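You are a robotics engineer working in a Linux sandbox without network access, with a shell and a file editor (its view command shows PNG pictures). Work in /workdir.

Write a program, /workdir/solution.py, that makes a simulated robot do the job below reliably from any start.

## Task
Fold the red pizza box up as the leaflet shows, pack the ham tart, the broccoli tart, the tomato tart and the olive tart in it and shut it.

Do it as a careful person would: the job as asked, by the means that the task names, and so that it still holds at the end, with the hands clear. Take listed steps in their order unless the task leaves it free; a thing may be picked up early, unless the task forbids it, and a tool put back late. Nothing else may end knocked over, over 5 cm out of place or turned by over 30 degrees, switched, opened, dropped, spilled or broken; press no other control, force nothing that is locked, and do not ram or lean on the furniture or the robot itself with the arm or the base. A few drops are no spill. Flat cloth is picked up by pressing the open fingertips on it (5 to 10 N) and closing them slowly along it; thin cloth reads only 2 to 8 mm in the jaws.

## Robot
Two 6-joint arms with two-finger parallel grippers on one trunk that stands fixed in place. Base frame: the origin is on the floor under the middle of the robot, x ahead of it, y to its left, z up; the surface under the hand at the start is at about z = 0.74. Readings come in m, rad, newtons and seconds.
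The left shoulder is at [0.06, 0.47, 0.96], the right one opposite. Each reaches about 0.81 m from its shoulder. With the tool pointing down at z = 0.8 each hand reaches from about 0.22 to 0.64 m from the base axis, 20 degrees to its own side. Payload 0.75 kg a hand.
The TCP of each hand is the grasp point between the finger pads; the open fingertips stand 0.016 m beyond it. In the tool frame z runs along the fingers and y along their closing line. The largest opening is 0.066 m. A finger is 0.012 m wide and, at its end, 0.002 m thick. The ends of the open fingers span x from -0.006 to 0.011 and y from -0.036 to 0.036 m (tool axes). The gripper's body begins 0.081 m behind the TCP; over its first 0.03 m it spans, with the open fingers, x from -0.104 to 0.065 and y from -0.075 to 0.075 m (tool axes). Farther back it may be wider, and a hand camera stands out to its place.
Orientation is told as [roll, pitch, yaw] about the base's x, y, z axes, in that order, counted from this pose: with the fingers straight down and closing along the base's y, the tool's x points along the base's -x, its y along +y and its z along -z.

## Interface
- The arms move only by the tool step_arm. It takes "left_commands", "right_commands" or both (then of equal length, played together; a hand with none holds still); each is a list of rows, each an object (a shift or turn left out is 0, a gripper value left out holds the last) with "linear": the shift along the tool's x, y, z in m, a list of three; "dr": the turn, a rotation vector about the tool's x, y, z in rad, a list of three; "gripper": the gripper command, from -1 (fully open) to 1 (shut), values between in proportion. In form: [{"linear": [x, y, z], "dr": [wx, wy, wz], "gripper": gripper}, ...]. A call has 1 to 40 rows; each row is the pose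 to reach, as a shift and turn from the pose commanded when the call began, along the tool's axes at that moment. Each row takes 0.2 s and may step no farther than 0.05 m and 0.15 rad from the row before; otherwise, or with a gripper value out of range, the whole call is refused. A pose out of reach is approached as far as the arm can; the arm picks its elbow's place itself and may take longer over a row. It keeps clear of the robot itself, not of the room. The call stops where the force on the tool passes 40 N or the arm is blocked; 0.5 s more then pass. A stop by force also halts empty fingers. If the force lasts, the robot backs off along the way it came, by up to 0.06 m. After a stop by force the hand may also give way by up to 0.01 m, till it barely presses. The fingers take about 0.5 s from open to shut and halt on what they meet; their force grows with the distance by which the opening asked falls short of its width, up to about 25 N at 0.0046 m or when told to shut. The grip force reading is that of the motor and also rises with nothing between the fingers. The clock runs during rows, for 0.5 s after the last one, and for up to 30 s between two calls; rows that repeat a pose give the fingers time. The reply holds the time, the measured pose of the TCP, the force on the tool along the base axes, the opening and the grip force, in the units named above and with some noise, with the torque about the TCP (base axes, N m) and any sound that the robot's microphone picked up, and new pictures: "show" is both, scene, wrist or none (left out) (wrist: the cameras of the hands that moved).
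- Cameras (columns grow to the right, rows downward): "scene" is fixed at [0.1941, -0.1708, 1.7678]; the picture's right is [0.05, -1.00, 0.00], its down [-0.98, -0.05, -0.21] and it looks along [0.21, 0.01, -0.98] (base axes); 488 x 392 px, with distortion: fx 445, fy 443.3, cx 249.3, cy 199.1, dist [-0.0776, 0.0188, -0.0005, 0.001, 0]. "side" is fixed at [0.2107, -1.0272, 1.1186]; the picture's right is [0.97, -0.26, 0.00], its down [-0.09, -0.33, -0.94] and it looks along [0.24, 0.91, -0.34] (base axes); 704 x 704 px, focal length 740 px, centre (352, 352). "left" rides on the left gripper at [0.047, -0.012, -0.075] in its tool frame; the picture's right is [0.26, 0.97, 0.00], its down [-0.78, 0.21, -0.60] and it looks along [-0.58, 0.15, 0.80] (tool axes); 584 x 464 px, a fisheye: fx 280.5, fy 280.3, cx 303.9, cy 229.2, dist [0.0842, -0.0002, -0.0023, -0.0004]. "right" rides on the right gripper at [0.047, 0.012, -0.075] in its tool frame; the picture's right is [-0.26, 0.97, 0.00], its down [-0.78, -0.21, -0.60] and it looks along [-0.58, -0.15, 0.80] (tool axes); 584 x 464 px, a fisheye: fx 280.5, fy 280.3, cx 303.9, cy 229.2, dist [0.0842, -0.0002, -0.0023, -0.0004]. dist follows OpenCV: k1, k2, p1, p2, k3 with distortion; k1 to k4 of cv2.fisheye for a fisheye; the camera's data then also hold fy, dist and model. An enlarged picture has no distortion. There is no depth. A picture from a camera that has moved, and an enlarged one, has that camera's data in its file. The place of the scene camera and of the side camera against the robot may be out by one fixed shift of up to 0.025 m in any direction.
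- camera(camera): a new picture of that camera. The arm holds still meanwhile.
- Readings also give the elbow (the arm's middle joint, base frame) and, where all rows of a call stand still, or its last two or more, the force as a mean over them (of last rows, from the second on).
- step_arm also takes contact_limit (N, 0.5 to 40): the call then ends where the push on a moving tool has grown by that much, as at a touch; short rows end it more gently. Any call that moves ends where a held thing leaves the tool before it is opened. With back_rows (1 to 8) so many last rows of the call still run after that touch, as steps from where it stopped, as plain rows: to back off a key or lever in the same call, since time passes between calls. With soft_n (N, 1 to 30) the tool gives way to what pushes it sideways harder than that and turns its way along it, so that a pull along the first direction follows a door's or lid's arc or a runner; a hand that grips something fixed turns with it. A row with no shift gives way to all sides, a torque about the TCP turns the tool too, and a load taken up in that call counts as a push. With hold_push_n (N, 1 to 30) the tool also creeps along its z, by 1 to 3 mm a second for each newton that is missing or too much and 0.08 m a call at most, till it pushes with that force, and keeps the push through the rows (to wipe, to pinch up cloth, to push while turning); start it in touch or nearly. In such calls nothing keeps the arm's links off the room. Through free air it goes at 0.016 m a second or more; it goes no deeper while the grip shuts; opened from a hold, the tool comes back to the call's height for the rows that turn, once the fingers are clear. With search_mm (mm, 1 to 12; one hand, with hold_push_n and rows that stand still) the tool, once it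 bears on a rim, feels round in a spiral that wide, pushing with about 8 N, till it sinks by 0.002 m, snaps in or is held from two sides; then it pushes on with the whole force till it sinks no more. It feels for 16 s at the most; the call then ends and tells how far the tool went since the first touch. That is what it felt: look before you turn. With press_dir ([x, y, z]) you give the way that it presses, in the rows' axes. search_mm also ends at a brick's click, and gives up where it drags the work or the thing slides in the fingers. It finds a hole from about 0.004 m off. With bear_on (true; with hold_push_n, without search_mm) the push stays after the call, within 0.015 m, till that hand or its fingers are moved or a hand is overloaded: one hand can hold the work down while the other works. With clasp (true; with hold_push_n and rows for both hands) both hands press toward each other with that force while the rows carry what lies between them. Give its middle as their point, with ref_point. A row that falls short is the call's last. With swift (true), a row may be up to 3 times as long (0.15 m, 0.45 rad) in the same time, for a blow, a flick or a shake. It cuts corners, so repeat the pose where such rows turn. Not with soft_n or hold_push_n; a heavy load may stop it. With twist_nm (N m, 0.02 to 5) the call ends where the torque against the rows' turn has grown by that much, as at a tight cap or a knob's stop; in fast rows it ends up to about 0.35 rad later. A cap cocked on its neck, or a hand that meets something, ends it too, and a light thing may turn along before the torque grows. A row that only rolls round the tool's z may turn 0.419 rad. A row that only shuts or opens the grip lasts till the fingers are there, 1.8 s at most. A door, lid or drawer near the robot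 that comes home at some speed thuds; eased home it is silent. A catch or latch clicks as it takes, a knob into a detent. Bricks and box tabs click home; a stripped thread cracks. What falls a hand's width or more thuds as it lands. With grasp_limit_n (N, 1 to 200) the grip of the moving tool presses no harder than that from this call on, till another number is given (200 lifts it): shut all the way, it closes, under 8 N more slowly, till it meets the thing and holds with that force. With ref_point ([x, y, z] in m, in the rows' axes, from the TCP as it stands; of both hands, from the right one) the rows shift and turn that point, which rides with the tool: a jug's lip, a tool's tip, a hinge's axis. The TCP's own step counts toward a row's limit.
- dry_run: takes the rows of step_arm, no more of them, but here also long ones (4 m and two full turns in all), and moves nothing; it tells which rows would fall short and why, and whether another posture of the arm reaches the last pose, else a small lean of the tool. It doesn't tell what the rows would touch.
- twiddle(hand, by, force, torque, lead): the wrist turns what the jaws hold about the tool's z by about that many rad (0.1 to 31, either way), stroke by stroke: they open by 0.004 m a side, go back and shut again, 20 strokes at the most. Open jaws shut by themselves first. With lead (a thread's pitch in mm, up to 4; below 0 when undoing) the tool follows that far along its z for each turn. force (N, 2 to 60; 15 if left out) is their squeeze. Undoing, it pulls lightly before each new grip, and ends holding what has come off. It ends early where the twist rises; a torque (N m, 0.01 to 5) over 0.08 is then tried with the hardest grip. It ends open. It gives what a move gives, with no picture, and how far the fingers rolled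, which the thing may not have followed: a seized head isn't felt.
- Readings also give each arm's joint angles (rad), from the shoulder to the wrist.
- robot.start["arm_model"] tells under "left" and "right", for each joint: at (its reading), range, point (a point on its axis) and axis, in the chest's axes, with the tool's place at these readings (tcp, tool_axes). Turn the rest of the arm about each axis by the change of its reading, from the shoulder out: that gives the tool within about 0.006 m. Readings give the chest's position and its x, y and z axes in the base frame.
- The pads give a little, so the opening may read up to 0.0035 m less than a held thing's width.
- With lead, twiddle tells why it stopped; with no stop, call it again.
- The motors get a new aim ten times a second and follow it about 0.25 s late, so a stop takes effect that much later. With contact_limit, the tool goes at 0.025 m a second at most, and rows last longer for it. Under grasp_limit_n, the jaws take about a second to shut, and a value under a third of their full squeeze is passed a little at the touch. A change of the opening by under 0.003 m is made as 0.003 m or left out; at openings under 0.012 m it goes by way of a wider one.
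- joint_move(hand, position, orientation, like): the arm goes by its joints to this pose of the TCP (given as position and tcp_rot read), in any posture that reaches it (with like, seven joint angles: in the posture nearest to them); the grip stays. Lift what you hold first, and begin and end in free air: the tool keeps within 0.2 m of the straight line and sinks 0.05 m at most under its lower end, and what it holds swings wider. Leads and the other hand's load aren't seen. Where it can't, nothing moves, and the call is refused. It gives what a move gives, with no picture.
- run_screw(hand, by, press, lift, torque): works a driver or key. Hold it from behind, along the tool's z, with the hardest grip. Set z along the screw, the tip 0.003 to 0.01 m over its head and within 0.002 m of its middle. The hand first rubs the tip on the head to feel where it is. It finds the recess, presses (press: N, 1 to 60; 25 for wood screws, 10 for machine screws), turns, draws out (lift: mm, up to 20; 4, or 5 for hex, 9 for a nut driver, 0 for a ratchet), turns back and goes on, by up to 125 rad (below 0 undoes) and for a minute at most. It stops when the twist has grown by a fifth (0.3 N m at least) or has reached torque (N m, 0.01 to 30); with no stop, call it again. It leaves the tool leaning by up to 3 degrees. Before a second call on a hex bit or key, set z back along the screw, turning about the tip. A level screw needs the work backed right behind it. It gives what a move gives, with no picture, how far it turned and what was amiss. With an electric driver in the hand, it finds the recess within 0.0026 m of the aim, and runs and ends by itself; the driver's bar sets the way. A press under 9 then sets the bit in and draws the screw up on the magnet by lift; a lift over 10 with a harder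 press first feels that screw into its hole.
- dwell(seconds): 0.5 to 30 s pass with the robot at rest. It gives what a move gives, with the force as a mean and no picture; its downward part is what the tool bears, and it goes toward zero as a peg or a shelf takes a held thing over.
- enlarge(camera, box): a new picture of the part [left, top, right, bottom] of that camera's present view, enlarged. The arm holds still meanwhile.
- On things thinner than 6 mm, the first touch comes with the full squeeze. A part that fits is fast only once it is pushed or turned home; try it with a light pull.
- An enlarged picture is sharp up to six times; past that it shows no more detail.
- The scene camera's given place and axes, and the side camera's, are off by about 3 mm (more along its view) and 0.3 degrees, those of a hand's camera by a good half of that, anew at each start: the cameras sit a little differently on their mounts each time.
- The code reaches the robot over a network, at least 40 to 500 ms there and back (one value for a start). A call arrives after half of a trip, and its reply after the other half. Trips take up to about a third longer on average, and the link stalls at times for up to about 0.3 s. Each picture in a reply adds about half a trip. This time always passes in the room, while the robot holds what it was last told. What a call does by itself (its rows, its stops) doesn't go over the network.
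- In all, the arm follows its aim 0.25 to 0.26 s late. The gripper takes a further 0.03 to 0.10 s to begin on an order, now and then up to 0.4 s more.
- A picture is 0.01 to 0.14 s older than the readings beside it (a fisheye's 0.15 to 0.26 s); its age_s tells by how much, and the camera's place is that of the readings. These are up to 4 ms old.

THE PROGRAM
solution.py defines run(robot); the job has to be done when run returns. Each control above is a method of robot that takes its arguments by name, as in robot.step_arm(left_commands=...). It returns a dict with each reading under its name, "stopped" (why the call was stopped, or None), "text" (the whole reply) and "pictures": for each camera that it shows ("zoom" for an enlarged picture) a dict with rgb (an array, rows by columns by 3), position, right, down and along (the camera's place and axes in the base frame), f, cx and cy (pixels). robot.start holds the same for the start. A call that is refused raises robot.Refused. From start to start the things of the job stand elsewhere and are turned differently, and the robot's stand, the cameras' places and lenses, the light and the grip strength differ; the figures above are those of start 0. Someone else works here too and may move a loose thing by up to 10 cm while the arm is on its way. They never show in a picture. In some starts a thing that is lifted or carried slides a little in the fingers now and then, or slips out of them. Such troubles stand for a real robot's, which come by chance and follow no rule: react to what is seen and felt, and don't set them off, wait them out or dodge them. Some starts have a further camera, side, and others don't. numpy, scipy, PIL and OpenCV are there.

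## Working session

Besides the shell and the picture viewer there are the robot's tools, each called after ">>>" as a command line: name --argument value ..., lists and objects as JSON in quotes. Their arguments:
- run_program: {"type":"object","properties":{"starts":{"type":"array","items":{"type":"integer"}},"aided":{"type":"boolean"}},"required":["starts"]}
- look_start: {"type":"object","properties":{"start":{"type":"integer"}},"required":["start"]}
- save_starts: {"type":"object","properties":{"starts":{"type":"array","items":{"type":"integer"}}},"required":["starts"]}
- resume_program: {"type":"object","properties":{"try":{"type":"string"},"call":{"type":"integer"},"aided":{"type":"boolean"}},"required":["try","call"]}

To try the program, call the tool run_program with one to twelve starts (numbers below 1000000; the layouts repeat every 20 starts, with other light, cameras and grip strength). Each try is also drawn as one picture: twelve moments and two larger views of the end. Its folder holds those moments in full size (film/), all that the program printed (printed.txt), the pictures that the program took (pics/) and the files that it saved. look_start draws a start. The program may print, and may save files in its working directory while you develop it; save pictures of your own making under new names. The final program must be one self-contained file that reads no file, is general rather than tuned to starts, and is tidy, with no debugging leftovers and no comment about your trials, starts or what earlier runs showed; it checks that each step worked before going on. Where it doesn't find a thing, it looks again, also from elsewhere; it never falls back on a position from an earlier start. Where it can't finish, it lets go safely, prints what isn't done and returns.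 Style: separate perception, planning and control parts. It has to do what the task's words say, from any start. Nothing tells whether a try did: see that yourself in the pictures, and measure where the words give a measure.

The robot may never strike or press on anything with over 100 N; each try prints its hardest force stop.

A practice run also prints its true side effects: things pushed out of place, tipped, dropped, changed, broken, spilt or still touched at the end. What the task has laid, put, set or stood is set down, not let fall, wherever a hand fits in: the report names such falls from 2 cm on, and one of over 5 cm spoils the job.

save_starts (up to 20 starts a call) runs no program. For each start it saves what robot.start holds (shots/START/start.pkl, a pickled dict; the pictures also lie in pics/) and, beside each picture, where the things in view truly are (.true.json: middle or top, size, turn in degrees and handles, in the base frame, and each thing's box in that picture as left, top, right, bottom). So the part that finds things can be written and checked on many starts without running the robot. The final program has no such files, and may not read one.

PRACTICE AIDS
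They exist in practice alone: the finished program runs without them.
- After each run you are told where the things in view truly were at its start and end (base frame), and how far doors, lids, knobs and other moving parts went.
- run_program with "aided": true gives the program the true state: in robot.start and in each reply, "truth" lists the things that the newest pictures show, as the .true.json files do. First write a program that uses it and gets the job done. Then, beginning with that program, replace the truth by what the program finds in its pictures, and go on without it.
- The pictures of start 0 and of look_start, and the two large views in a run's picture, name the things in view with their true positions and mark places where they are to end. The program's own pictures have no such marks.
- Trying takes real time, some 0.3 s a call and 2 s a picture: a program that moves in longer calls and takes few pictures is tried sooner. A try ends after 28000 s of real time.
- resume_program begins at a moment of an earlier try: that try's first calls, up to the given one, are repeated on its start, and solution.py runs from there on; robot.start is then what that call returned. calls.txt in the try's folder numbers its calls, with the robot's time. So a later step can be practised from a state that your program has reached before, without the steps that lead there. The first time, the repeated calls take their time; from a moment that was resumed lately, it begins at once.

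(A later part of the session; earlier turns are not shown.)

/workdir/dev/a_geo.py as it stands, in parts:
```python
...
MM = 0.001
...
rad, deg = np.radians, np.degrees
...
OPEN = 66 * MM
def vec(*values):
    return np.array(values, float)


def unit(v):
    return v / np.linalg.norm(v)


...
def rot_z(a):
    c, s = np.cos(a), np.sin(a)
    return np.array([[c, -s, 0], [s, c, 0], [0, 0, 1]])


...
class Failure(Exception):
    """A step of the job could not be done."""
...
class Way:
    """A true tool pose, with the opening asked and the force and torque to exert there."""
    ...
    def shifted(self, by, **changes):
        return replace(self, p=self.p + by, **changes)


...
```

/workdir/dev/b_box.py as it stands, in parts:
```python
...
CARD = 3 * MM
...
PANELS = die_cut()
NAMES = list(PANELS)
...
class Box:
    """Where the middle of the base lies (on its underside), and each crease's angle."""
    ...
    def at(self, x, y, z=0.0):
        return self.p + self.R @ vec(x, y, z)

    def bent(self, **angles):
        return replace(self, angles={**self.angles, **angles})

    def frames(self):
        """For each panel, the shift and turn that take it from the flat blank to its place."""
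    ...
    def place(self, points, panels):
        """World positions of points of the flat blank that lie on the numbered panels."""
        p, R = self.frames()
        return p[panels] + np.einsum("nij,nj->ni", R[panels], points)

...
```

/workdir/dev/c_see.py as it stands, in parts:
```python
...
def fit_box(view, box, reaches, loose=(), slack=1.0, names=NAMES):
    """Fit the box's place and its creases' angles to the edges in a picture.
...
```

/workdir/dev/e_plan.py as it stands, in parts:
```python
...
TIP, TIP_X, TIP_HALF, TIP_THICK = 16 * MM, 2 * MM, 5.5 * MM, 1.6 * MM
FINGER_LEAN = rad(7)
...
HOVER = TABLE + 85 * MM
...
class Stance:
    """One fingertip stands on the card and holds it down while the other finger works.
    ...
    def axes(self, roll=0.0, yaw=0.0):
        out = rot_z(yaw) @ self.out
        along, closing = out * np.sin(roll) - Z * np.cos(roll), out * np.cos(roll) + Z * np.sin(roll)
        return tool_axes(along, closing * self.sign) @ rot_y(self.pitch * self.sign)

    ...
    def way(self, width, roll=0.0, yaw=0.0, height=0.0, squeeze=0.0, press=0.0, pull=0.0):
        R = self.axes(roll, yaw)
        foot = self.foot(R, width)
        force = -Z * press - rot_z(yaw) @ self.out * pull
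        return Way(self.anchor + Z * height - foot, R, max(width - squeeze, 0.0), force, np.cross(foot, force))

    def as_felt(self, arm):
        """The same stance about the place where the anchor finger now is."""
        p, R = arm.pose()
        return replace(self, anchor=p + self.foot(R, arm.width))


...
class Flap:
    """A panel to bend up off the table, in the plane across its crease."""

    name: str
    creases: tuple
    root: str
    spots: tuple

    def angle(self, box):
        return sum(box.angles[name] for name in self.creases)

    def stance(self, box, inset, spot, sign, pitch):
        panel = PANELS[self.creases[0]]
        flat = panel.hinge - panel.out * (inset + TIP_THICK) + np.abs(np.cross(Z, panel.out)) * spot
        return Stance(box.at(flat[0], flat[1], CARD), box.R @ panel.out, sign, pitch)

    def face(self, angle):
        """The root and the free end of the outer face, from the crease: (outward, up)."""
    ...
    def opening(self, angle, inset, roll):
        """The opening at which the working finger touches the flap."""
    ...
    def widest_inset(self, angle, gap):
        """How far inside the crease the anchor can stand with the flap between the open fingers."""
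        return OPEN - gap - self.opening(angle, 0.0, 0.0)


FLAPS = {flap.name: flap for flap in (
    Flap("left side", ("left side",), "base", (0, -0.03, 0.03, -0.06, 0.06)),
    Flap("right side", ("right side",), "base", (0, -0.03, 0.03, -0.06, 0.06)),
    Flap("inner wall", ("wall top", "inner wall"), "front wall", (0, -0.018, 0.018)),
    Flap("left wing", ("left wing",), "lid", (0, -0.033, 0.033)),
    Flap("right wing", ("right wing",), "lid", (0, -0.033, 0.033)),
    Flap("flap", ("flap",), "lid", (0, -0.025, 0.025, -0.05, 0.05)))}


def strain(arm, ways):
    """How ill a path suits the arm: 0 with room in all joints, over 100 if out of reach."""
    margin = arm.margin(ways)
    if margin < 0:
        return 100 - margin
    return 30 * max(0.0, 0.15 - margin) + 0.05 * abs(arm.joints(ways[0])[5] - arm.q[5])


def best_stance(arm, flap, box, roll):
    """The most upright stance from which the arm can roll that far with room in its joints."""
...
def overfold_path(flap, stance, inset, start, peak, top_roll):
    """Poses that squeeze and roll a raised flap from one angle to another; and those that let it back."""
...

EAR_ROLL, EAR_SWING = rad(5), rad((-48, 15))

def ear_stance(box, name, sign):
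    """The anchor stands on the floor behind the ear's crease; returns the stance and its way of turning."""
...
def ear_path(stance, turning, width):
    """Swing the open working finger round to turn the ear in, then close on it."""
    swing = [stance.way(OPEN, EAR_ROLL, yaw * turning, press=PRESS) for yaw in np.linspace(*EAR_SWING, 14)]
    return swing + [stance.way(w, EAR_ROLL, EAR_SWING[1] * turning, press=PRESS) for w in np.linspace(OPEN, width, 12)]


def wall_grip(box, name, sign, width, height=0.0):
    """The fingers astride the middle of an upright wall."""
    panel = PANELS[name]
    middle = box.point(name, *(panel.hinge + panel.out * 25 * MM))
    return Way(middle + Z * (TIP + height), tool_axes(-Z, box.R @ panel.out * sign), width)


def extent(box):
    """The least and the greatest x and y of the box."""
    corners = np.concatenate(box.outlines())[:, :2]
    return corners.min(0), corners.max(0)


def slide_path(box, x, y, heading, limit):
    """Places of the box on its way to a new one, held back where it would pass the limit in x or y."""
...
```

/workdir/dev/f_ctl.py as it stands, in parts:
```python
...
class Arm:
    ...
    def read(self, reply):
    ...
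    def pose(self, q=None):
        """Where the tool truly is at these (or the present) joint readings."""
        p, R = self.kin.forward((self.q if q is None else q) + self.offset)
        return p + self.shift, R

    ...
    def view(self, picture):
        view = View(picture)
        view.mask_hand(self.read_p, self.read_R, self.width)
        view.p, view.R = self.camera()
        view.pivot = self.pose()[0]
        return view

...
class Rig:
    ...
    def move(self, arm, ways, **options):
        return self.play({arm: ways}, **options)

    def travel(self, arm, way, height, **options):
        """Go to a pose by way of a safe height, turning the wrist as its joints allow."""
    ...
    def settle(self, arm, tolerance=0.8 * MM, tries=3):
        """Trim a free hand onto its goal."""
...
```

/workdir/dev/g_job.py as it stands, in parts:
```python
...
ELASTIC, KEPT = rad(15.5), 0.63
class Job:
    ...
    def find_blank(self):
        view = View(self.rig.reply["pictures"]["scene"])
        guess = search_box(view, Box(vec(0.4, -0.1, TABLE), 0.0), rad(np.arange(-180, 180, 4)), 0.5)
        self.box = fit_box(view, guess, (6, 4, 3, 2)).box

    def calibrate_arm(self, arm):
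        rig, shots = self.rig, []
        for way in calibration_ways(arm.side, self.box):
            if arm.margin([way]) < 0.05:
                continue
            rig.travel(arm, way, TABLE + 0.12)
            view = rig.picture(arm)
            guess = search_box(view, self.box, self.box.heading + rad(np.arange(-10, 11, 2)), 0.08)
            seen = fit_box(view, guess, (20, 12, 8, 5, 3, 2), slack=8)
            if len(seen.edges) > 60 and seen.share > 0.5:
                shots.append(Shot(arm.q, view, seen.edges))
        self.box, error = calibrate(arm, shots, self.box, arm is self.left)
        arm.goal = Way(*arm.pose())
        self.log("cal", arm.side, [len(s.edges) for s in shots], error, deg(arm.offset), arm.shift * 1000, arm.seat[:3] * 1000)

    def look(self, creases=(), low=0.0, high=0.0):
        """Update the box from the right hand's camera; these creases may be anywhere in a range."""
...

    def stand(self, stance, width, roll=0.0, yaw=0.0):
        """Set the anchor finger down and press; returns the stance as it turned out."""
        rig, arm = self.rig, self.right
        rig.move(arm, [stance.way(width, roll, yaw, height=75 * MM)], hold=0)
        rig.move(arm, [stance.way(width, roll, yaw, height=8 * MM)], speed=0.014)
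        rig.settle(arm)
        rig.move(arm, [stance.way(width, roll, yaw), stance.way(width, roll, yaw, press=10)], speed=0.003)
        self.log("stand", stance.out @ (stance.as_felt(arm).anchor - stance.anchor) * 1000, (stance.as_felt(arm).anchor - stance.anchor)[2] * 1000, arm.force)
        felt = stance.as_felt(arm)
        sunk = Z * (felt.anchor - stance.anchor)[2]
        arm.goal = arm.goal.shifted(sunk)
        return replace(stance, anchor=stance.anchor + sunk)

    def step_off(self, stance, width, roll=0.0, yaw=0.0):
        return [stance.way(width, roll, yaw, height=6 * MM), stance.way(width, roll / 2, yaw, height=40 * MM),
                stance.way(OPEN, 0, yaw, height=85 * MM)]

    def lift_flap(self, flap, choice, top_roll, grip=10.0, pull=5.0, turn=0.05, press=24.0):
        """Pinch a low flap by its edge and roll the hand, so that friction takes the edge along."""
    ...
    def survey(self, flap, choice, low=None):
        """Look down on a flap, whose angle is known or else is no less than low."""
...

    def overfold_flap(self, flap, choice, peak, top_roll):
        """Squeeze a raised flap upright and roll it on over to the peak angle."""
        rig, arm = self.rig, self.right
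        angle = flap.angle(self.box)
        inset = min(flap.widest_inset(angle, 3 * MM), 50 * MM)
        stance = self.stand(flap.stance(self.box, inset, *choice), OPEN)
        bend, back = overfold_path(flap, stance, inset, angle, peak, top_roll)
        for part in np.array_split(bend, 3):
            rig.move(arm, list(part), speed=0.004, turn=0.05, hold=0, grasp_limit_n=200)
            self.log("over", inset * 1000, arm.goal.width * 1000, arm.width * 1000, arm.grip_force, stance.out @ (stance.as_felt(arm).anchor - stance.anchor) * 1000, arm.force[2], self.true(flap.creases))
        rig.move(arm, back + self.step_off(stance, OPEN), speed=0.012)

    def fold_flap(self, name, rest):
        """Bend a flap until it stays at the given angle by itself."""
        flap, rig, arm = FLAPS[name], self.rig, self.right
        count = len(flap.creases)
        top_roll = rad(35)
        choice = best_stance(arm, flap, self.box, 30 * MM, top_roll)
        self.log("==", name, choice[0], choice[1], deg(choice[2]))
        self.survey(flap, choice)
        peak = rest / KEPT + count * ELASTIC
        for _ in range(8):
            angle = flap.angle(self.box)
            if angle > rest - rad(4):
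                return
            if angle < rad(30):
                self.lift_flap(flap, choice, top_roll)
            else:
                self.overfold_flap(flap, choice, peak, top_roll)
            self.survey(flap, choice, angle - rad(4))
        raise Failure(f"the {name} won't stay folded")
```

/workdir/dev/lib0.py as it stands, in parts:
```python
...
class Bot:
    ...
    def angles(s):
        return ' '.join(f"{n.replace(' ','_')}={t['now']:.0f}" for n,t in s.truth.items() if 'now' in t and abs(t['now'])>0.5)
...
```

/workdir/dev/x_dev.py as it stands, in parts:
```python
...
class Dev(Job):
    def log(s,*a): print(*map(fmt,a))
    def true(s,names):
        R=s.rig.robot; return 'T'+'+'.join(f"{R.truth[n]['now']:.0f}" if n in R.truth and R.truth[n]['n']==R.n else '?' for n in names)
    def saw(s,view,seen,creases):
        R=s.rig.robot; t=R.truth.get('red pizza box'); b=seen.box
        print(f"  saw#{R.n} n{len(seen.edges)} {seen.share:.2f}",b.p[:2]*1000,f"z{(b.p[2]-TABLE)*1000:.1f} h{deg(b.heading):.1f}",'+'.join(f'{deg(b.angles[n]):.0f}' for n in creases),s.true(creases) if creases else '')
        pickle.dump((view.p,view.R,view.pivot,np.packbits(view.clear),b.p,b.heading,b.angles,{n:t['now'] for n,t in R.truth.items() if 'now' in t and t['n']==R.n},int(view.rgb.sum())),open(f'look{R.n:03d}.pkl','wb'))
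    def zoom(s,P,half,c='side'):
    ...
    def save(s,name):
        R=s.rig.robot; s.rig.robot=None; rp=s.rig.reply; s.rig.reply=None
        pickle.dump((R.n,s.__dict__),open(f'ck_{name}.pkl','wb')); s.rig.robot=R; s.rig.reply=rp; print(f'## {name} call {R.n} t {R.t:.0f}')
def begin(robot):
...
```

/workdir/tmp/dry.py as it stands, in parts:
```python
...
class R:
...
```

View /workdir/tmp/a.png

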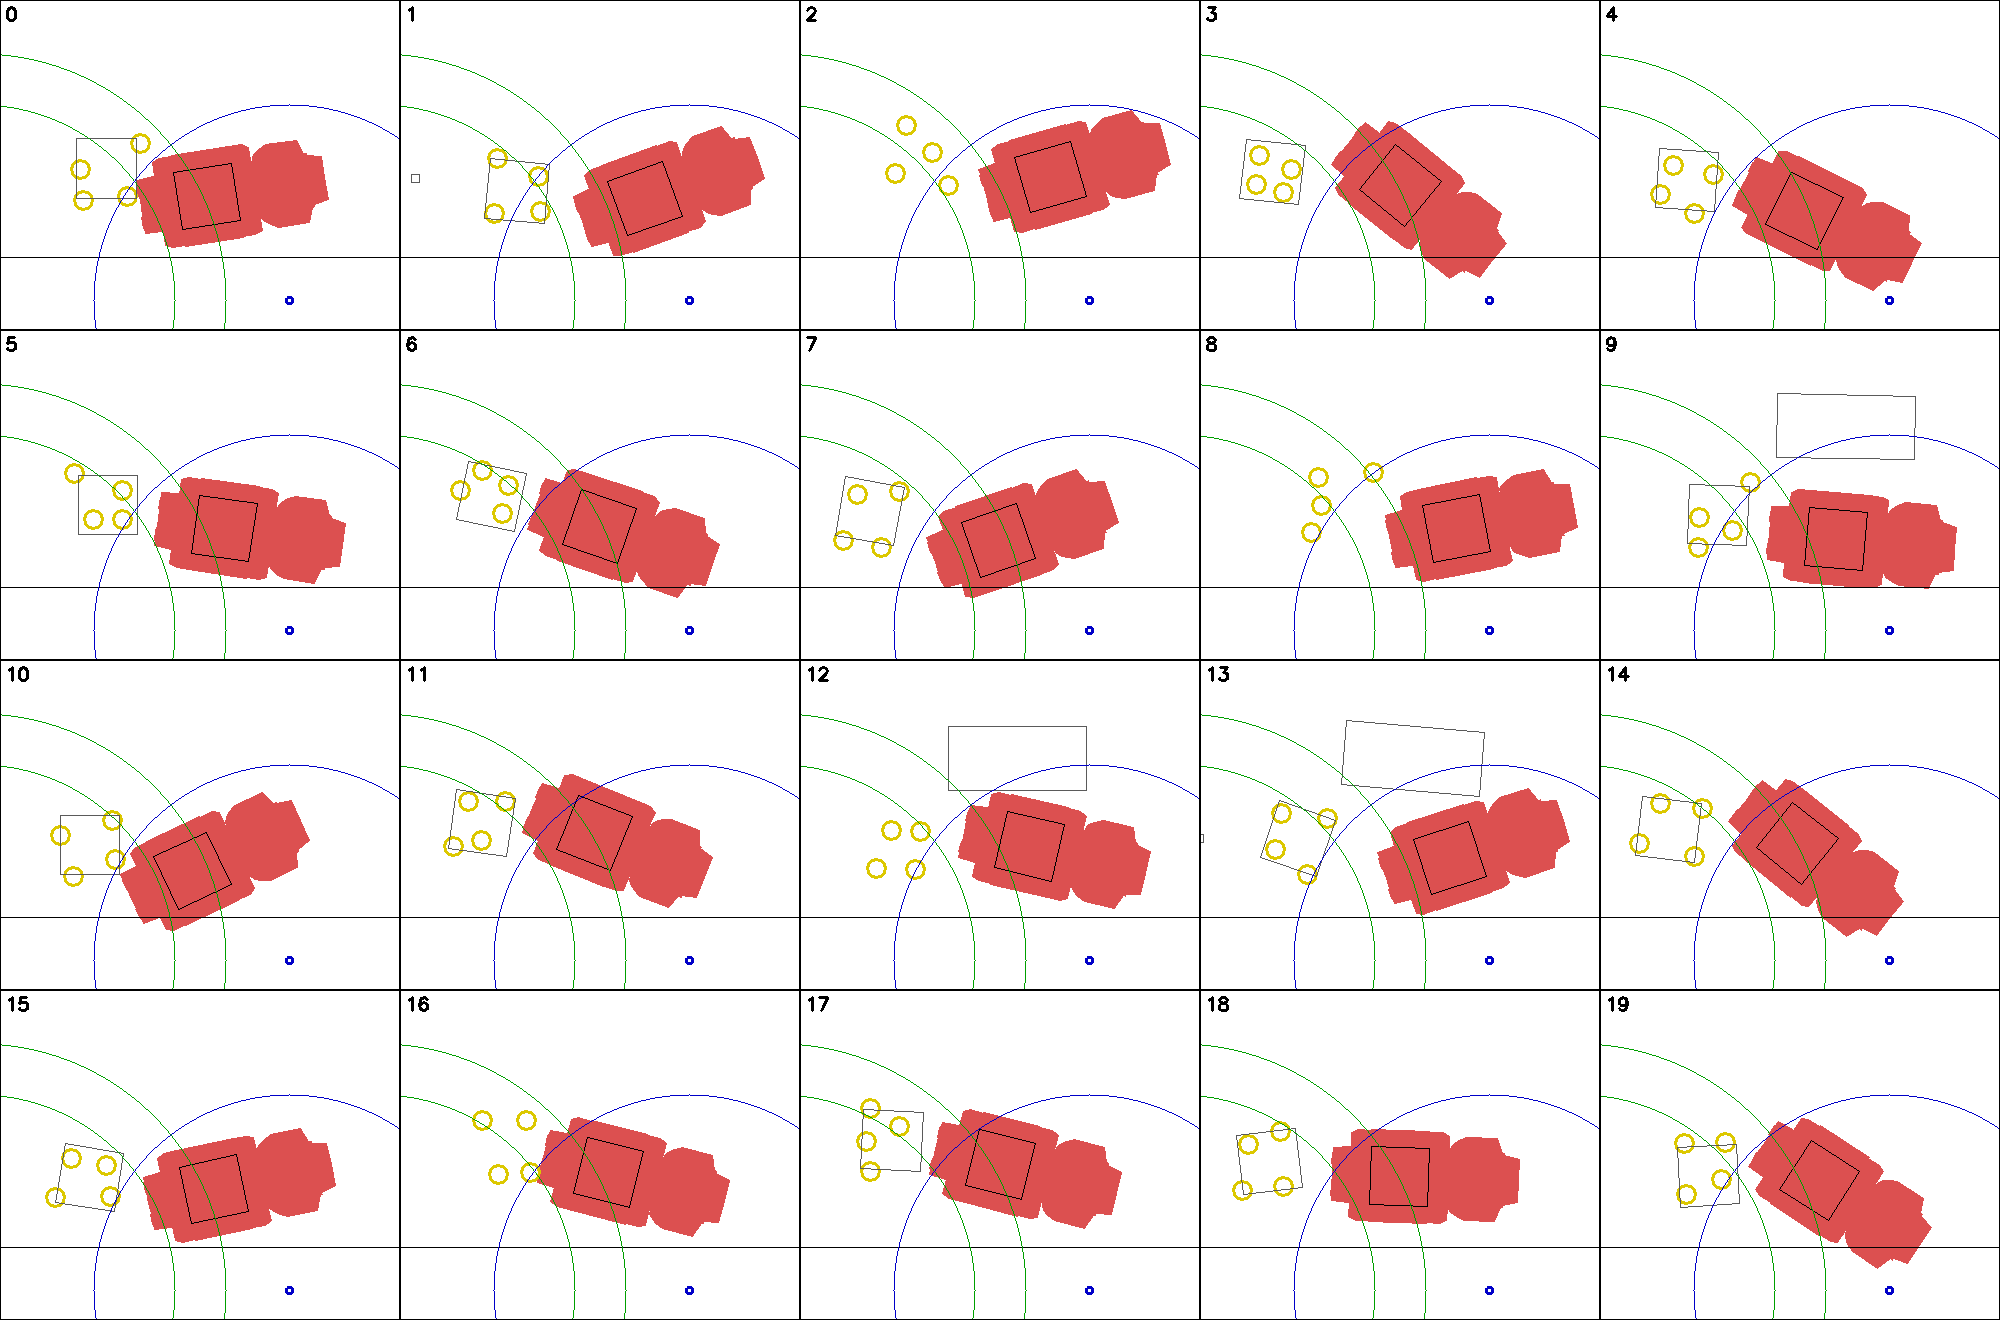

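```bash
cd /workdir; python3 - <<'E'
p='dev/g_job.py'; s=open(p).read()
s=s.replace('''        rig.move(arm, [stance.way(width, roll, yaw, height=75 * MM)], hold=0)
        rig.move(arm, [stance.way(width, roll, yaw, height=8 * MM)], speed=0.014)
''','''        high, low = (stance.way(width, roll, yaw, height=h).shifted(stance.out * h * slant) for h in (75 * MM, 8 * MM))
        rig.travel(arm, high, high.p[2], hold=0)
        rig.move(arm, [low], speed=0.014)
''').replace("def stand(self, stance, width, roll=0.0, yaw=0.0):","def stand(self, stance, width, roll=0.0, yaw=0.0, slant=0.0):")
s=s.replace("        self.box = fit_box(view, guess, (6, 4, 3, 2)).box\n","        self.box = fit_box(view, guess, (6, 4, 3, 2)).box\n")
s=s.replace('''        arm.goal = Way(*arm.pose())
''','''        arm.goal = Way(*arm.pose())
''')
s=s[:s.index('    def overfold_flap')]
s+='''    def overfold_flap(self, flap, choice, peak, top_roll):
        """Squeeze a raised flap upright and roll it on over to the peak angle."""
        rig, arm = self.rig, self.right
        angle = flap.angle(self.box)
        inset = min(flap.widest_inset(angle, 3 * MM), flap.deepest)
        peak = min(peak, flap.highest_peak(inset))
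        stance = self.stand(flap.stance(self.box, inset, *choice), OPEN, slant=np.tan(FINGER_LEAN))
        bend, back = overfold_path(flap, stance, inset, angle, peak, top_roll)
        rig.move(arm, bend, speed=0.004, turn=0.05, hold=0, grasp_limit_n=200)
        self.log("over", inset * 1000, deg(peak), arm.goal.width * 1000, arm.width * 1000, arm.grip_force, stance.out @ (stance.as_felt(arm).anchor - stance.anchor) * 1000, arm.force[2], self.true(flap.creases))
        rig.move(arm, back + self.step_off(stance, OPEN), speed=0.012)
        return peak

    def fold_flap(self, name, rest):
        """Bend a flap until it stays at the given angle by itself."""
        flap, rig, arm = FLAPS[name], self.rig, self.right
        count = len(flap.creases)
        top_roll = rad(35)
        choice, _ = best_stance(arm, flap, self.box, top_roll)
        self.log("==", name, choice[0], choice[1], deg(choice[2]))
        self.survey(flap, choice)
        peak = rest / KEPT + count * ELASTIC
        for _ in range(10):
            angle = flap.angle(self.box)
            if angle > rest - rad(5):
                return
            if angle < rad(30):
                self.lift_flap(flap, choice, top_roll)
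                self.survey(flap, choice, angle - rad(4))
            else:
                tried = self.overfold_flap(flap, choice, peak, top_roll)
                self.survey(flap, choice, angle - rad(4))
                if tried == peak:
                    peak += min(rest - flap.angle(self.box), rad(8))
        raise Failure(f"the {name} won't stay folded")

    def slide_box(self, name, x, y, heading):
        """Take an upright wall by its faces and slide the box to a new place."""
        rig, arm = self.rig, self.right
        places = [self.box] + slide_path(self.box, x, y, heading, self.limit)
        sign = min((1, -1), key=lambda s: strain(arm, [wall_grip(b, name, s, 0.0) for b in places]))
        above = wall_grip(self.box, name, sign, 30 * MM, 55 * MM)
        rig.travel(arm, above, HOVER + TIP, hold=0)
        rig.move(arm, [wall_grip(self.box, name, sign, 30 * MM)], speed=0.014)
        rig.settle(arm)
        rig.move(arm, [wall_grip(self.box, name, sign, 0.0)], hold=3, grasp_limit_n=20)
        self.log("held", arm.width * 1000, arm.grip_force)
        rig.move(arm, [wall_grip(b, name, sign, 0.0, 1.5 * MM) for b in places], speed=0.01, turn=0.04)
        self.box = places[-1]
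        rig.move(arm, [replace(arm.goal, width=30 * MM)], hold=2, grasp_limit_n=200)
        rig.move(arm, [wall_grip(self.box, name, sign, 30 * MM, 55 * MM)], hold=0)

    def fold_ear(self, name, rest):
        """Turn an ear of an upright side in until it stays at the given angle."""
        rig, arm = self.rig, self.right
        sign = min((1, -1), key=lambda s: strain(arm, ear_path(*ear_stance(self.box, name, s), 13 * MM)))
        self.log("==", name, sign)
        self.survey_ear(name, sign)
        width = 13 * MM
        for _ in range(1):
            stance, turning = ear_stance(self.box, name, sign)
            first, last = EAR_SWING * turning
            stance = self.stand(stance, OPEN, EAR_ROLL, first)
            path = ear_path(stance, turning, width)
            for part in (path[:7], path[7:14], path[14:20], path[20:]):
                rig.move(arm, part, speed=0.005, hold=0)
                self.log("ear", arm.width * 1000, (stance.as_felt(arm).anchor - stance.anchor) * 1000, arm.force[2], self.true([name, PANELS[name].parent]))
            rig.move(arm, [stance.way(OPEN, EAR_ROLL, last, press=8), stance.way(OPEN, EAR_ROLL, last, height=6 * MM),
                           stance.way(OPEN, EAR_ROLL, last, height=75 * MM)], speed=0.012)
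            self.survey_ear(name, sign, rad(20))

    def survey_ear(self, name, sign, low=None):
        stance, _ = ear_stance(self.box, name, sign)
        self.rig.travel(self.right, replace(stance, pitch=0.0).way(OPEN, height=170 * MM), HOVER + TIP)
        if low is None:
            self.look()
        else:
            self.look((name,), low, rad(120))


'''
s=s.replace('''        self.log("cal", arm.side''','''        self.limit = extent(self.box)[1]
        self.log("cal", arm.side''')
open(p,'w').write(s)
p='dev/e_plan.py'; s=open(p).read()
s=s.replace('''    spots: tuple

''','''    spots: tuple
    deepest: float

''').replace('''    root: str
''','')
s=s.replace('''        return OPEN - gap - self.opening(angle, 0.0, 0.0)
''','''        return OPEN - gap - self.opening(angle, 0.0, 0.0)

    def highest_peak(self, inset):
        """Past a moderate angle the fingertip pushes near the crease, and needs a deep inset for leverage."""
        return rad(125) if inset < 0.65 * self.deepest else np.inf
''')
a=s.index('FLAPS = {'); b=s.index('def strain')
s=s[:a]+'''FLAPS = {flap.name: flap for flap in (
    Flap("left side", ("left side",), (0, -0.03, 0.03, -0.06, 0.06), 45 * MM),
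    Flap("right side", ("right side",), (0, -0.03, 0.03, -0.06, 0.06), 45 * MM),
    Flap("inner wall", ("wall top", "inner wall"), (0, -0.018, 0.018), 46 * MM),
    Flap("left wing", ("left wing",), (0, -0.033, 0.033), 42 * MM),
    Flap("right wing", ("right wing",), (0, -0.033, 0.033), 42 * MM),
    Flap("flap", ("flap",), (0, -0.025, 0.025, -0.05, 0.05), 42 * MM))}


'''+s[b:]
open(p,'w').write(s)
p='dev/x_dev.py'; s=open(p).read()
s=s.replace('''        pickle.dump((view.p''','''        if all(n in R.truth and R.truth[n]['n']==R.n for n in creases) and any(abs(R.truth[n]['now']-deg(b.angles[n]))>6 for n in creases) and getattr(s,'cheat',0):
            print('   CHEAT'); s.box=b.bent(**{n:rad(R.truth[n]['now']) for n in creases})
        pickle.dump((view.p''')
open(p,'w').write(s)
E
cat > dev/e13.py <<'E'
def run(robot):
    j=begin(robot); j.right.adrift=j.left.adrift=True; j.split=False; j.cheat=1; j.limit=extent(j.box)[1]
    j.fold_flap('left side',rad(86)); j.save('ls')
    j.limit=np.maximum(j.limit-(0,.02),(.55,-9))
    j.slide_box('left side',.40,j.limit[1]-.206,0.)
    j.fold_flap('right side',rad(86)); j.save('rs')
    j.fold_ear('left front ear',rad(86))
E
./mk e13.py runs/027_start0/ck_cal.pkl; cat tmp/dry.py | head -30
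```

```text
# smoke test: a perfect robot that replays start-0 pictures
import sys,os,runpy,pickle,numpy as np
from scipy.spatial.transform import Rotation as Ro
os.makedirs('/workdir/tmp/dry',exist_ok=True); os.chdir('/workdir/tmp/dry')
G=runpy.run_path('/workdir/solution.py'); st=pickle.load(open('/workdir/shots/0/start.pkl','rb'))
class R:
    start=st; Refused=RuntimeError
    def __getattr__(s,k): return lambda **a: dict(st,stopped=None)
j=G['begin'](R()); j.find_blank(); j.save('x'); print('ok')
j.look=lambda *a:None; j.log=lambda *a:None
exec(sys.argv[1],dict(G,j=j))
```

>>> resume_program --try "027_start0" --call 17 --aided true

```text
start 0: the program ran to its end; ended at 397 s after 158 calls; force stops 0; side effects: none; picture: runs/032_start0/film.png
truly, at the start (base frame, m): red pizza box middle [0.376, -0.22, 0.741], turned -171.0 degrees; ham tart middle [0.365, 0.156, 0.758], turned 80.0 degrees; red pizza box inside top [0.376, -0.221, 0.743], turned -171.0 degrees; broccoli tart middle [0.377, 0.021, 0.759], turned 151.0 degrees; tomato tart middle [0.457, 0.164, 0.759], turned 106.0 degrees; olive tart middle [0.536, -0.019, 0.756], turned -139.0 degrees; red pizza box front wall middle [0.358, -0.103, 0.741], turned to -0.0 degrees (shut 90.0, open 0.0); red pizza box wall top middle [0.354, -0.073, 0.741], turned to -0.0 degrees (shut 90.0, open 0.0); red pizza box right front ear middle [0.247, -0.121, 0.741], turned to -0.0 degrees (shut 90.0, open 0.0); red pizza box inner wall middle [0.349, -0.044, 0.741], turned to -0.0 degrees (shut 90.0, open 0.0); red pizza box right side middle [0.264, -0.237, 0.741], turned to 0.0 degrees (shut 90.0, open 0.0); serving slate middle [0.46, 0.085, 0.744], turned -90.0 degrees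; red pizza box left front ear middle [0.47, -0.087, 0.741], turned to -0.0 degrees (shut 90.0, open 0.0); red pizza box left side middle [0.488, -0.203, 0.741], turned to 0.0 degrees (shut 90.0, open 0.0); red pizza box back wall middle [0.394, -0.337, 0.741], turned to -0.0 degrees (shut 90.0, open 0.0); red pizza box right back ear middle [0.282, -0.353, 0.741], turned to 0.0 degrees (shut 90.0, open 0.0)
truly, at the end (base frame, m): red pizza box middle [0.492, -0.29, 0.742], turned -137.0 degrees; ham tart middle [0.365, 0.156, 0.758], turned 80.0 degrees; red pizza box inside top [0.493, -0.291, 0.743], turned -137.0 degrees; broccoli tart middle [0.377, 0.021, 0.759], turned 151.0 degrees; tomato tart middle [0.457, 0.164, 0.759], turned 106.0 degrees; olive tart middle [0.538, -0.019, 0.756], turned -136.0 degrees; red pizza box left front ear middle [0.469, -0.164, 0.77], turned to 46.5 degrees (shut 90.0, open 0.0); red pizza box left side middle [0.558, -0.229, 0.768], turned to 83.4 degrees (shut 90.0, open 0.0); red pizza box front wall middle [0.412, -0.203, 0.742], turned to 0.0 degrees (shut 90.0, open 0.0); red pizza box wall top middle [0.392, -0.181, 0.742], turned to 0.4 degrees (shut 90.0, open 0.0); red pizza box inner wall middle [0.372, -0.16, 0.742], turned to 0.0 degrees (shut 90.0, open 0.0); red pizza box right front ear middle [0.344, -0.267, 0.767], turned to -6.6 degrees (shut 90.0, open 0.0); red pizza box left back ear middle [0.639, -0.314, 0.768], turned to -4.4 degrees (shut 90.0, open 0.0); red pizza box right side middle [0.426, -0.351, 0.768], turned to 82.4 degrees (shut 90.0, open 0.0); serving slate middle [0.46, 0.085, 0.744], turned -90.0 degrees; red pizza box back wall middle [0.573, -0.377, 0.742], turned to 0.0 degrees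 (shut 90.0, open 0.0)
truly, parts that move: red pizza box front wall turns from 90 (shut) to 0 (open) degrees: -0 at the start, -0.3 to 0.1 on the way, 0 at the end; red pizza box wall top turns from 90 (shut) to 0 (open) degrees: -0 at the start, -0 to 0.4 on the way, 0.4 at the end; red pizza box right front ear turns from 90 (shut) to 0 (open) degrees: -0 at the start, -19.7 to 0.2 on the way, -6.6 at the end; red pizza box inner wall turns from 90 (shut) to 0 (open) degrees: -0 at the start, -0 to -0 on the way, 0 at the end; red pizza box right side turns from 90 (shut) to 0 (open) degrees: 0 at the start, 0 to 146.1 on the way, 82.4 at the end; red pizza box left front ear turns from 90 (shut) to 0 (open) degrees: -0 at the start, -16.5 to 90.3 on the way, 46.5 at the end; red pizza box left side turns from 90 (shut) to 0 (open) degrees: 0 at the start, 0 to 144.4 on the way, 83.4 at the end; red pizza box back wall turns from 90 (shut) to 0 (open) degrees: -0 at the start, -0 to 0.2 on the way, 0 at the end
7 0.6 [-0.7 -0.9 14.8]
closed 62.9 63.4 8.4 [ 7.7  4.5 19.1] [0.4 0.5 0.2]
lift 10.0 5.0 2.9 24.0 w 60.9 55.6 2.6 0.4 [14.1  8.5 13.5] T52
  saw#39 n146 0.80 [ 376.8 -217.1] z1.1 h9.3 21 T22
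stand -0.3 0.7 [ 1.6  0.1 15.4]
closed 62.5 63.2 9.1 [ 8.   7.3 20.5] [-0.5 -0.9 -0.2]
lift 10.0 5.0 2.9 24.0 w 59.6 52.0 1.6 -0.3 [ 7.7  5.1 16.1] T72
  saw#50 n140 0.77 [ 370.5 -219. ] z0.6 h10.0 33 T34
stand 0.4 0.7 [-3.4 -2.8 12.8]
over 20.6 125.0 13.5 14.0 2.2 2.0 13.2 T124
  saw#58 n140 0.83 [ 363.4 -220.3] z0.3 h10.3 63 T63
stand 1.6 1.2 [ 8.7  4.1 13.5]
over 42.8 152.0 18.8 21.4 7.2 3.7 15.4 T141
  saw#68 n132 0.79 [ 357.  -221.7] z0.2 h10.6 76 T76
stand 1.3 1.5 [-5.5 -5.6 10.3]
over 45.0 160.0 14.9 19.2 9.6 6.0 15.8 T142
  saw#78 n122 0.73 [ 350.6 -222.6] z0.4 h11.0 80 T80
stand 2.0 1.0 [ 5.8  4.6 14.4]
over 45.0 165.8 10.6 15.0 10.1 6.3 16.8 T144
  saw#88 n113 0.68 [ 342.2 -224.1] z0.2 h11.4 83 T83
## ls call 88 t 198
held 2.0 24.8
== right side 0 1 0.0
  saw#97 n157 0.75 [ 401.2 -229.1] z0.4 h0.2  
stand -0.8 0.6 [-5.2 -5.5 12.6]
closed 63.6 63.2 9.6 [-5.6 -6.2 19.6] [ 0.3 -0.2  0.3]
lift 10.0 5.0 2.9 24.0 w 61.0 56.4 2.7 0.6 [-16.2  -5.8  22.7] T42
  saw#107 n151 0.74 [ 401.5 -228.6] z1.2 h0.3 13 T16
stand 0.2 -0.1 [ 0.  -0.2  9.9]
closed 62.8 59.8 9.2 [-4.6 -5.4 18.5] [-0.9  0.   0.1]
lift 10.0 5.0 2.9 24.0 w 57.1 52.4 2.7 0.4 [-15.3  -5.8  22.7] T61
  saw#115 n156 0.76 [ 403.5 -228.2] z1.1 h0.3 23 T28
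stand -0.1 -0.2 [ 4.1  3.5 14.2]
closed 62.1 58.4 8.5 [-1.7 -4.7 18.1] [-1.1 -1.1  0.4]
lift 10.0 5.0 2.9 24.0 w 54.6 44.4 1.1 0.3 [-10.7  -3.8  17.9] T83
  saw#123 n163 0.80 [ 405.8 -227.5] z1.6 h0.2 38 T40
stand 1.4 -0.3 [-4.5 -5.   8. ]
over 23.7 125.0 16.0 16.6 0.0 2.8 17.6 T118
  saw#133 n163 0.82 [ 415.5 -226.9] z1.5 h-0.0 59 T60
stand 0.4 -0.2 [-3.5 -3.   9.2]
over 39.4 152.0 17.0 19.2 5.2 1.2 20.8 T139
  saw#143 n159 0.82 [ 427.2 -229.6] z1.3 h-2.5 71 T73
stand 1.1 -0.0 [-4.3 -3.3 13.2]
over 45.0 160.0 14.9 18.8 11.4 1.0 24.7 T144
  saw#152 n152 0.76 [ 438.6 -226.2] z0.6 h-0.5 77 T79
stand -0.5 0.5 [-3.3 -4.2  9.2]
over 45.0 168.0 8.8 13.4 12.7 1.0 29.7 T146
  saw#162 n100 0.57 [ 452.8 -221.9] z-0.1 h3.6 93 T83
   CHEAT
## rs call 162 t 368
== left front ear 1
  saw#164 n135 0.57 [ 450.4 -222.2] z0.8 h3.2  
stand -0.9 0.9 [-9.1 -7.7 12.2]
ear 66.0 [-0.4  0.7  0.3] 16.2 T10+100
ear 66.0 [-4.4  0.7  0.1] 18.0 T14+98
ear 42.8 [-6.1  9.   0.2] 15.2 T62+92
ear 22.4 [-9.7 11.3  0. ] 16.9 T90+88
  saw#175 n20 0.08 [ 466.6 -247. ] z0.9 h17.8 95 T46
   CHEAT
```

```bash
cd /workdir
ls runs/032_start0 runs/032_start0/film | head -60
```

```text
runs/032_start0:
calls.txt
ck_ls.pkl
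ck_rs.pkl
film
film.png
look020.pkl
look031.pkl
look039.pkl
look050.pkl
look058.pkl
look068.pkl
look078.pkl
look088.pkl
look097.pkl
look107.pkl
look115.pkl
look123.pkl
look133.pkl
look143.pkl
look152.pkl
look162.pkl
look164.pkl
look175.pkl
pics
printed.txt
solution.py

runs/032_start0/film:
00_33s.png
01_51s.png
02_73s.png
03_91s.png
04_115s.png
05_140s.png
06_179s.png
07_211s.png
08_249s.png
09_294s.png
10_348s.png
11_397s.png
```

View /workdir/runs/032_start0/film.png

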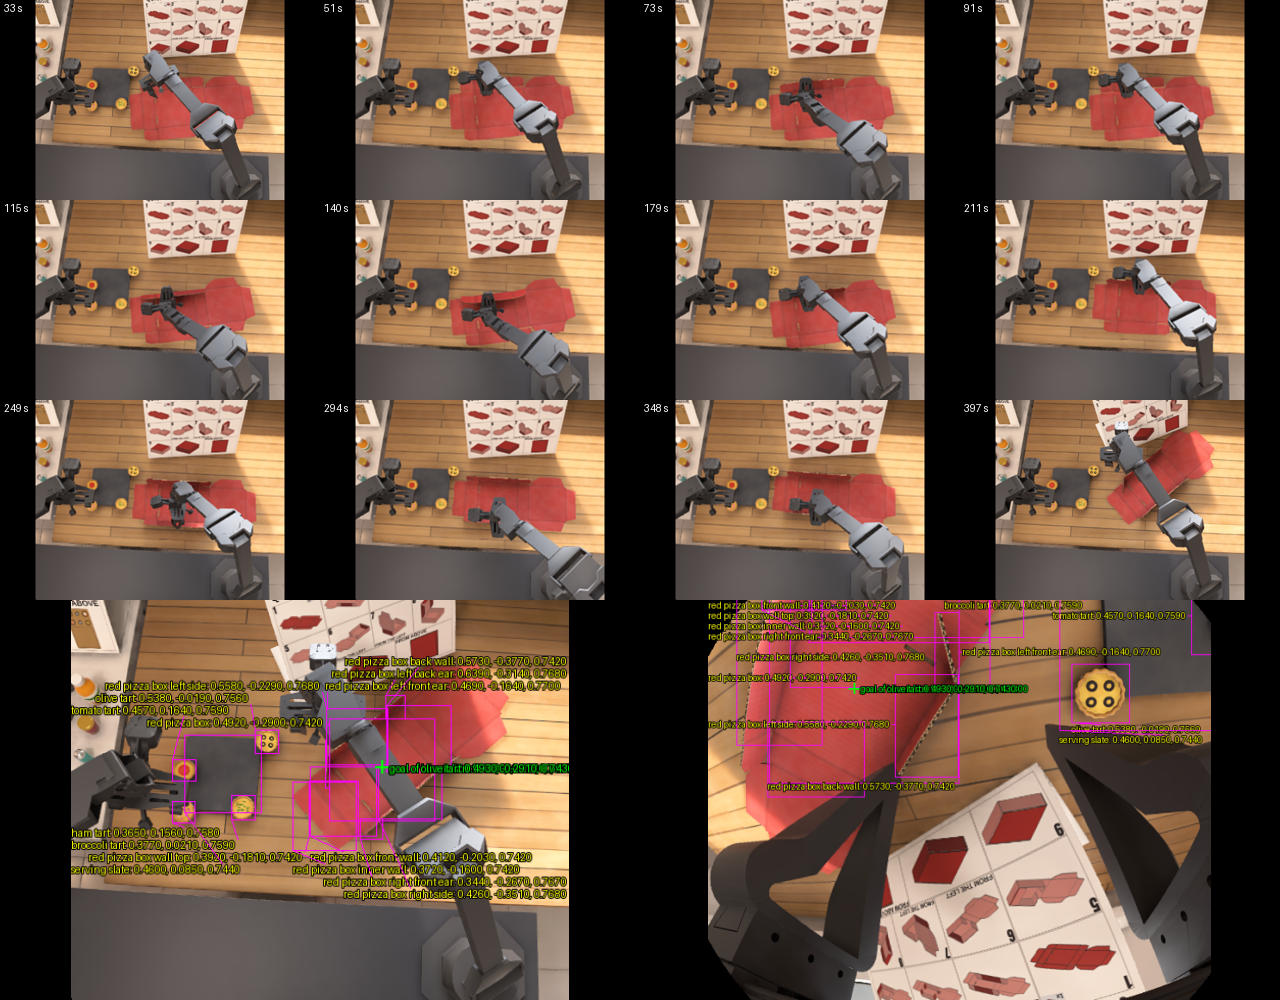

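```bash
cd /workdir; python3 - <<'E'
p='dev/e_plan.py'; s=open(p).read()
a=s.index('EAR_ROLL, EAR_SWING'); b=s.index('def wall_grip')
s=s[:a]+'''EAR_ROLL, FINGER_FLARE = rad(5), rad(12)


def ear_stance(box, name, sign, bearing):
    """A stance whose closing sweeps an ear of an upright side toward the anchor finger.

    The anchor stands on the floor at this bearing from the ear's crease. Of the
    places at which the open working finger clears the ear, the one with the best
    leverage is taken. Returns the stance and that leverage.
    """
    panel, angle = PANELS[name], box.angles[name]
    inward = -X * np.sign(panel.hinge[0])
    turning = np.cross(panel.out, inward)[2]
    crease = vec(PANELS[panel.parent].hinge[0], panel.hinge[1], CARD)
    pitch = rad(6) if bearing > rad(140) else 0.0
    best = (-np.inf, None)
    for radius in np.arange(34, 53, 2) * MM:
        anchor = crease + rot_z(turning * bearing) @ panel.out * radius
        if (anchor - crease) @ inward < 16 * MM:
            continue
        for slew in rad(np.arange(5, 80)):
            out = rot_z(-turning * slew) @ unit(crease - anchor) if False else rot_z(turning * slew) @ unit(crease - anchor)
            stance = Stance(box.at(*(anchor - out * TIP_THICK)), box.R @ out, sign, -pitch * turning)
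            if ear_gap(box, name, stance.way(OPEN, EAR_ROLL)) > 2.5 * MM and radius * np.sin(slew) > best[0]:
                best = (radius * np.sin(slew), stance)
    return best[::-1]


def ear_gap(box, name, way):
    """How far the finger outside an ear stands off it, at the tip and at the height of the ear's top."""
    p, R = (column[NAMES.index(name)] for column in box.frames())
    gaps = []
    for sign in (1, -1):
        corners = np.array([(TIP_X + side * (TIP_HALF + up * np.tan(FINGER_FLARE)),
                             sign * (way.width / 2 + up * np.tan(FINGER_LEAN)), TIP - up)
                            for side in (1, -1) for up in (0, 48 * MM)])
        gaps.append(-((way.p + corners @ way.R.T - p) @ R[:, 2]).max() - CARD / 2)
    return max(gaps)


'''+s[b:]
s=s.replace("rot_z(-turning * slew) @ unit(crease - anchor) if False else rot_z(turning * slew) @ unit(crease - anchor)","rot_z(turning * slew) @ unit(crease - anchor)")
open(p,'w').write(s)
E
cat > tmp/r2.py <<'E'
exec(open('/workdir/tmp/L.py').read())
for n in ('left front ear','right front ear'):
  for th,be in ((0,80),(0,95),(0,105),(30,130),(40,130),(40,157),(46,157),(60,157),(75,157)):
    b=Box(vec(0,0,0),0.).bent(**{'left side':rad(83),'right side':rad(83),n:rad(th)}); t=time.time()
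    s,l=ear_stance(b,n,1,rad(be))
    print(n,th,be,l*1000,None if s is None else (s.anchor*1000,(s.anchor+s.out*.0676)*1000,-s.axes()[:,2]*10),round(time.time()-t,1))
E
python3 tmp/r2.py
```

```text
left front ear 0 80 25.71150438746157 (array([45.7, 94.4,  3. ]), array([104.3, 128.2,   3. ]), array([-0., -0., 10.])) 0.2
left front ear 0 95 17.511294546941844 (array([51.3, 84.4,  3. ]), array([106. , 124.1,   3. ]), array([-0., -0., 10.])) 0.2
left front ear 0 105 12.73662417614101 (array([52.4, 78.5,  3. ]), array([106.4, 119.2,   3. ]), array([-0., -0., 10.])) 0.2
left front ear 30 130 15.962033134720288 (array([59.9, 65. ,  3. ]), array([ 85.2, 127.6,   3. ]), array([-0., -0., 10.])) 0.2
left front ear 40 130 21.24933033188838 (array([56.9, 62.3,  3. ]), array([ 75.6, 127.3,   3. ]), array([-0., -0., 10.])) 0.2
left front ear 40 157 -inf None 0.1
left front ear 46 157 6.570247531689697 (array([69.7, 48.1,  3. ]), array([ 86.1, 113.7,   3. ]), array([-1. ,  0.3,  9.9])) 0.1
left front ear 60 157 15.733476923468306 (array([70.1, 48. ,  3. ]), array([ 71.2, 115.6,   3. ]), array([-1. ,  0. ,  9.9])) 0.1
left front ear 75 157 26.431456424093174 (array([70.5, 48.1,  3. ]), array([ 51.9, 113.1,   3. ]), array([-1. , -0.3,  9.9])) 0.1
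right front ear 0 80 25.71150438746157 (array([-45.7,  94.4,   3. ]), array([-104.3,  128.2,    3. ]), array([-0., -0., 10.])) 0.2
right front ear 0 95 17.511294546941844 (array([-51.3,  84.4,   3. ]), array([-106. ,  124.1,    3. ]), array([-0., -0., 10.])) 0.2
right front ear 0 105 12.73662417614101 (array([-52.4,  78.5,   3. ]), array([-106.4,  119.2,    3. ]), array([-0., -0., 10.])) 0.2
right front ear 30 130 15.962033134720288 (array([-59.9,  65. ,   3. ]), array([-85.2, 127.6,   3. ]), array([-0., -0., 10.])) 0.2
right front ear 40 130 21.24933033188838 (array([-56.9,  62.3,   3. ]), array([-75.6, 127.3,   3. ]), array([-0., -0., 10.])) 0.2
right front ear 40 157 -inf None 0.1
right front ear 46 157 6.570247531689697 (array([-69.7,  48.1,   3. ]), array([-86.1, 113.7,   3. ]), array([1. , 0.3, 9.9])) 0.1
right front ear 60 157 15.733476923468306 (array([-70.1,  48. ,   3. ]), array([-71.2, 115.6,   3. ]), array([1. , 0. , 9.9])) 0.1
right front ear 75 157 26.431456424093174 (array([-70.5,  48.1,   3. ]), array([-51.9, 113.1,   3. ]), array([ 1. , -0.3,  9.9])) 0.1
```

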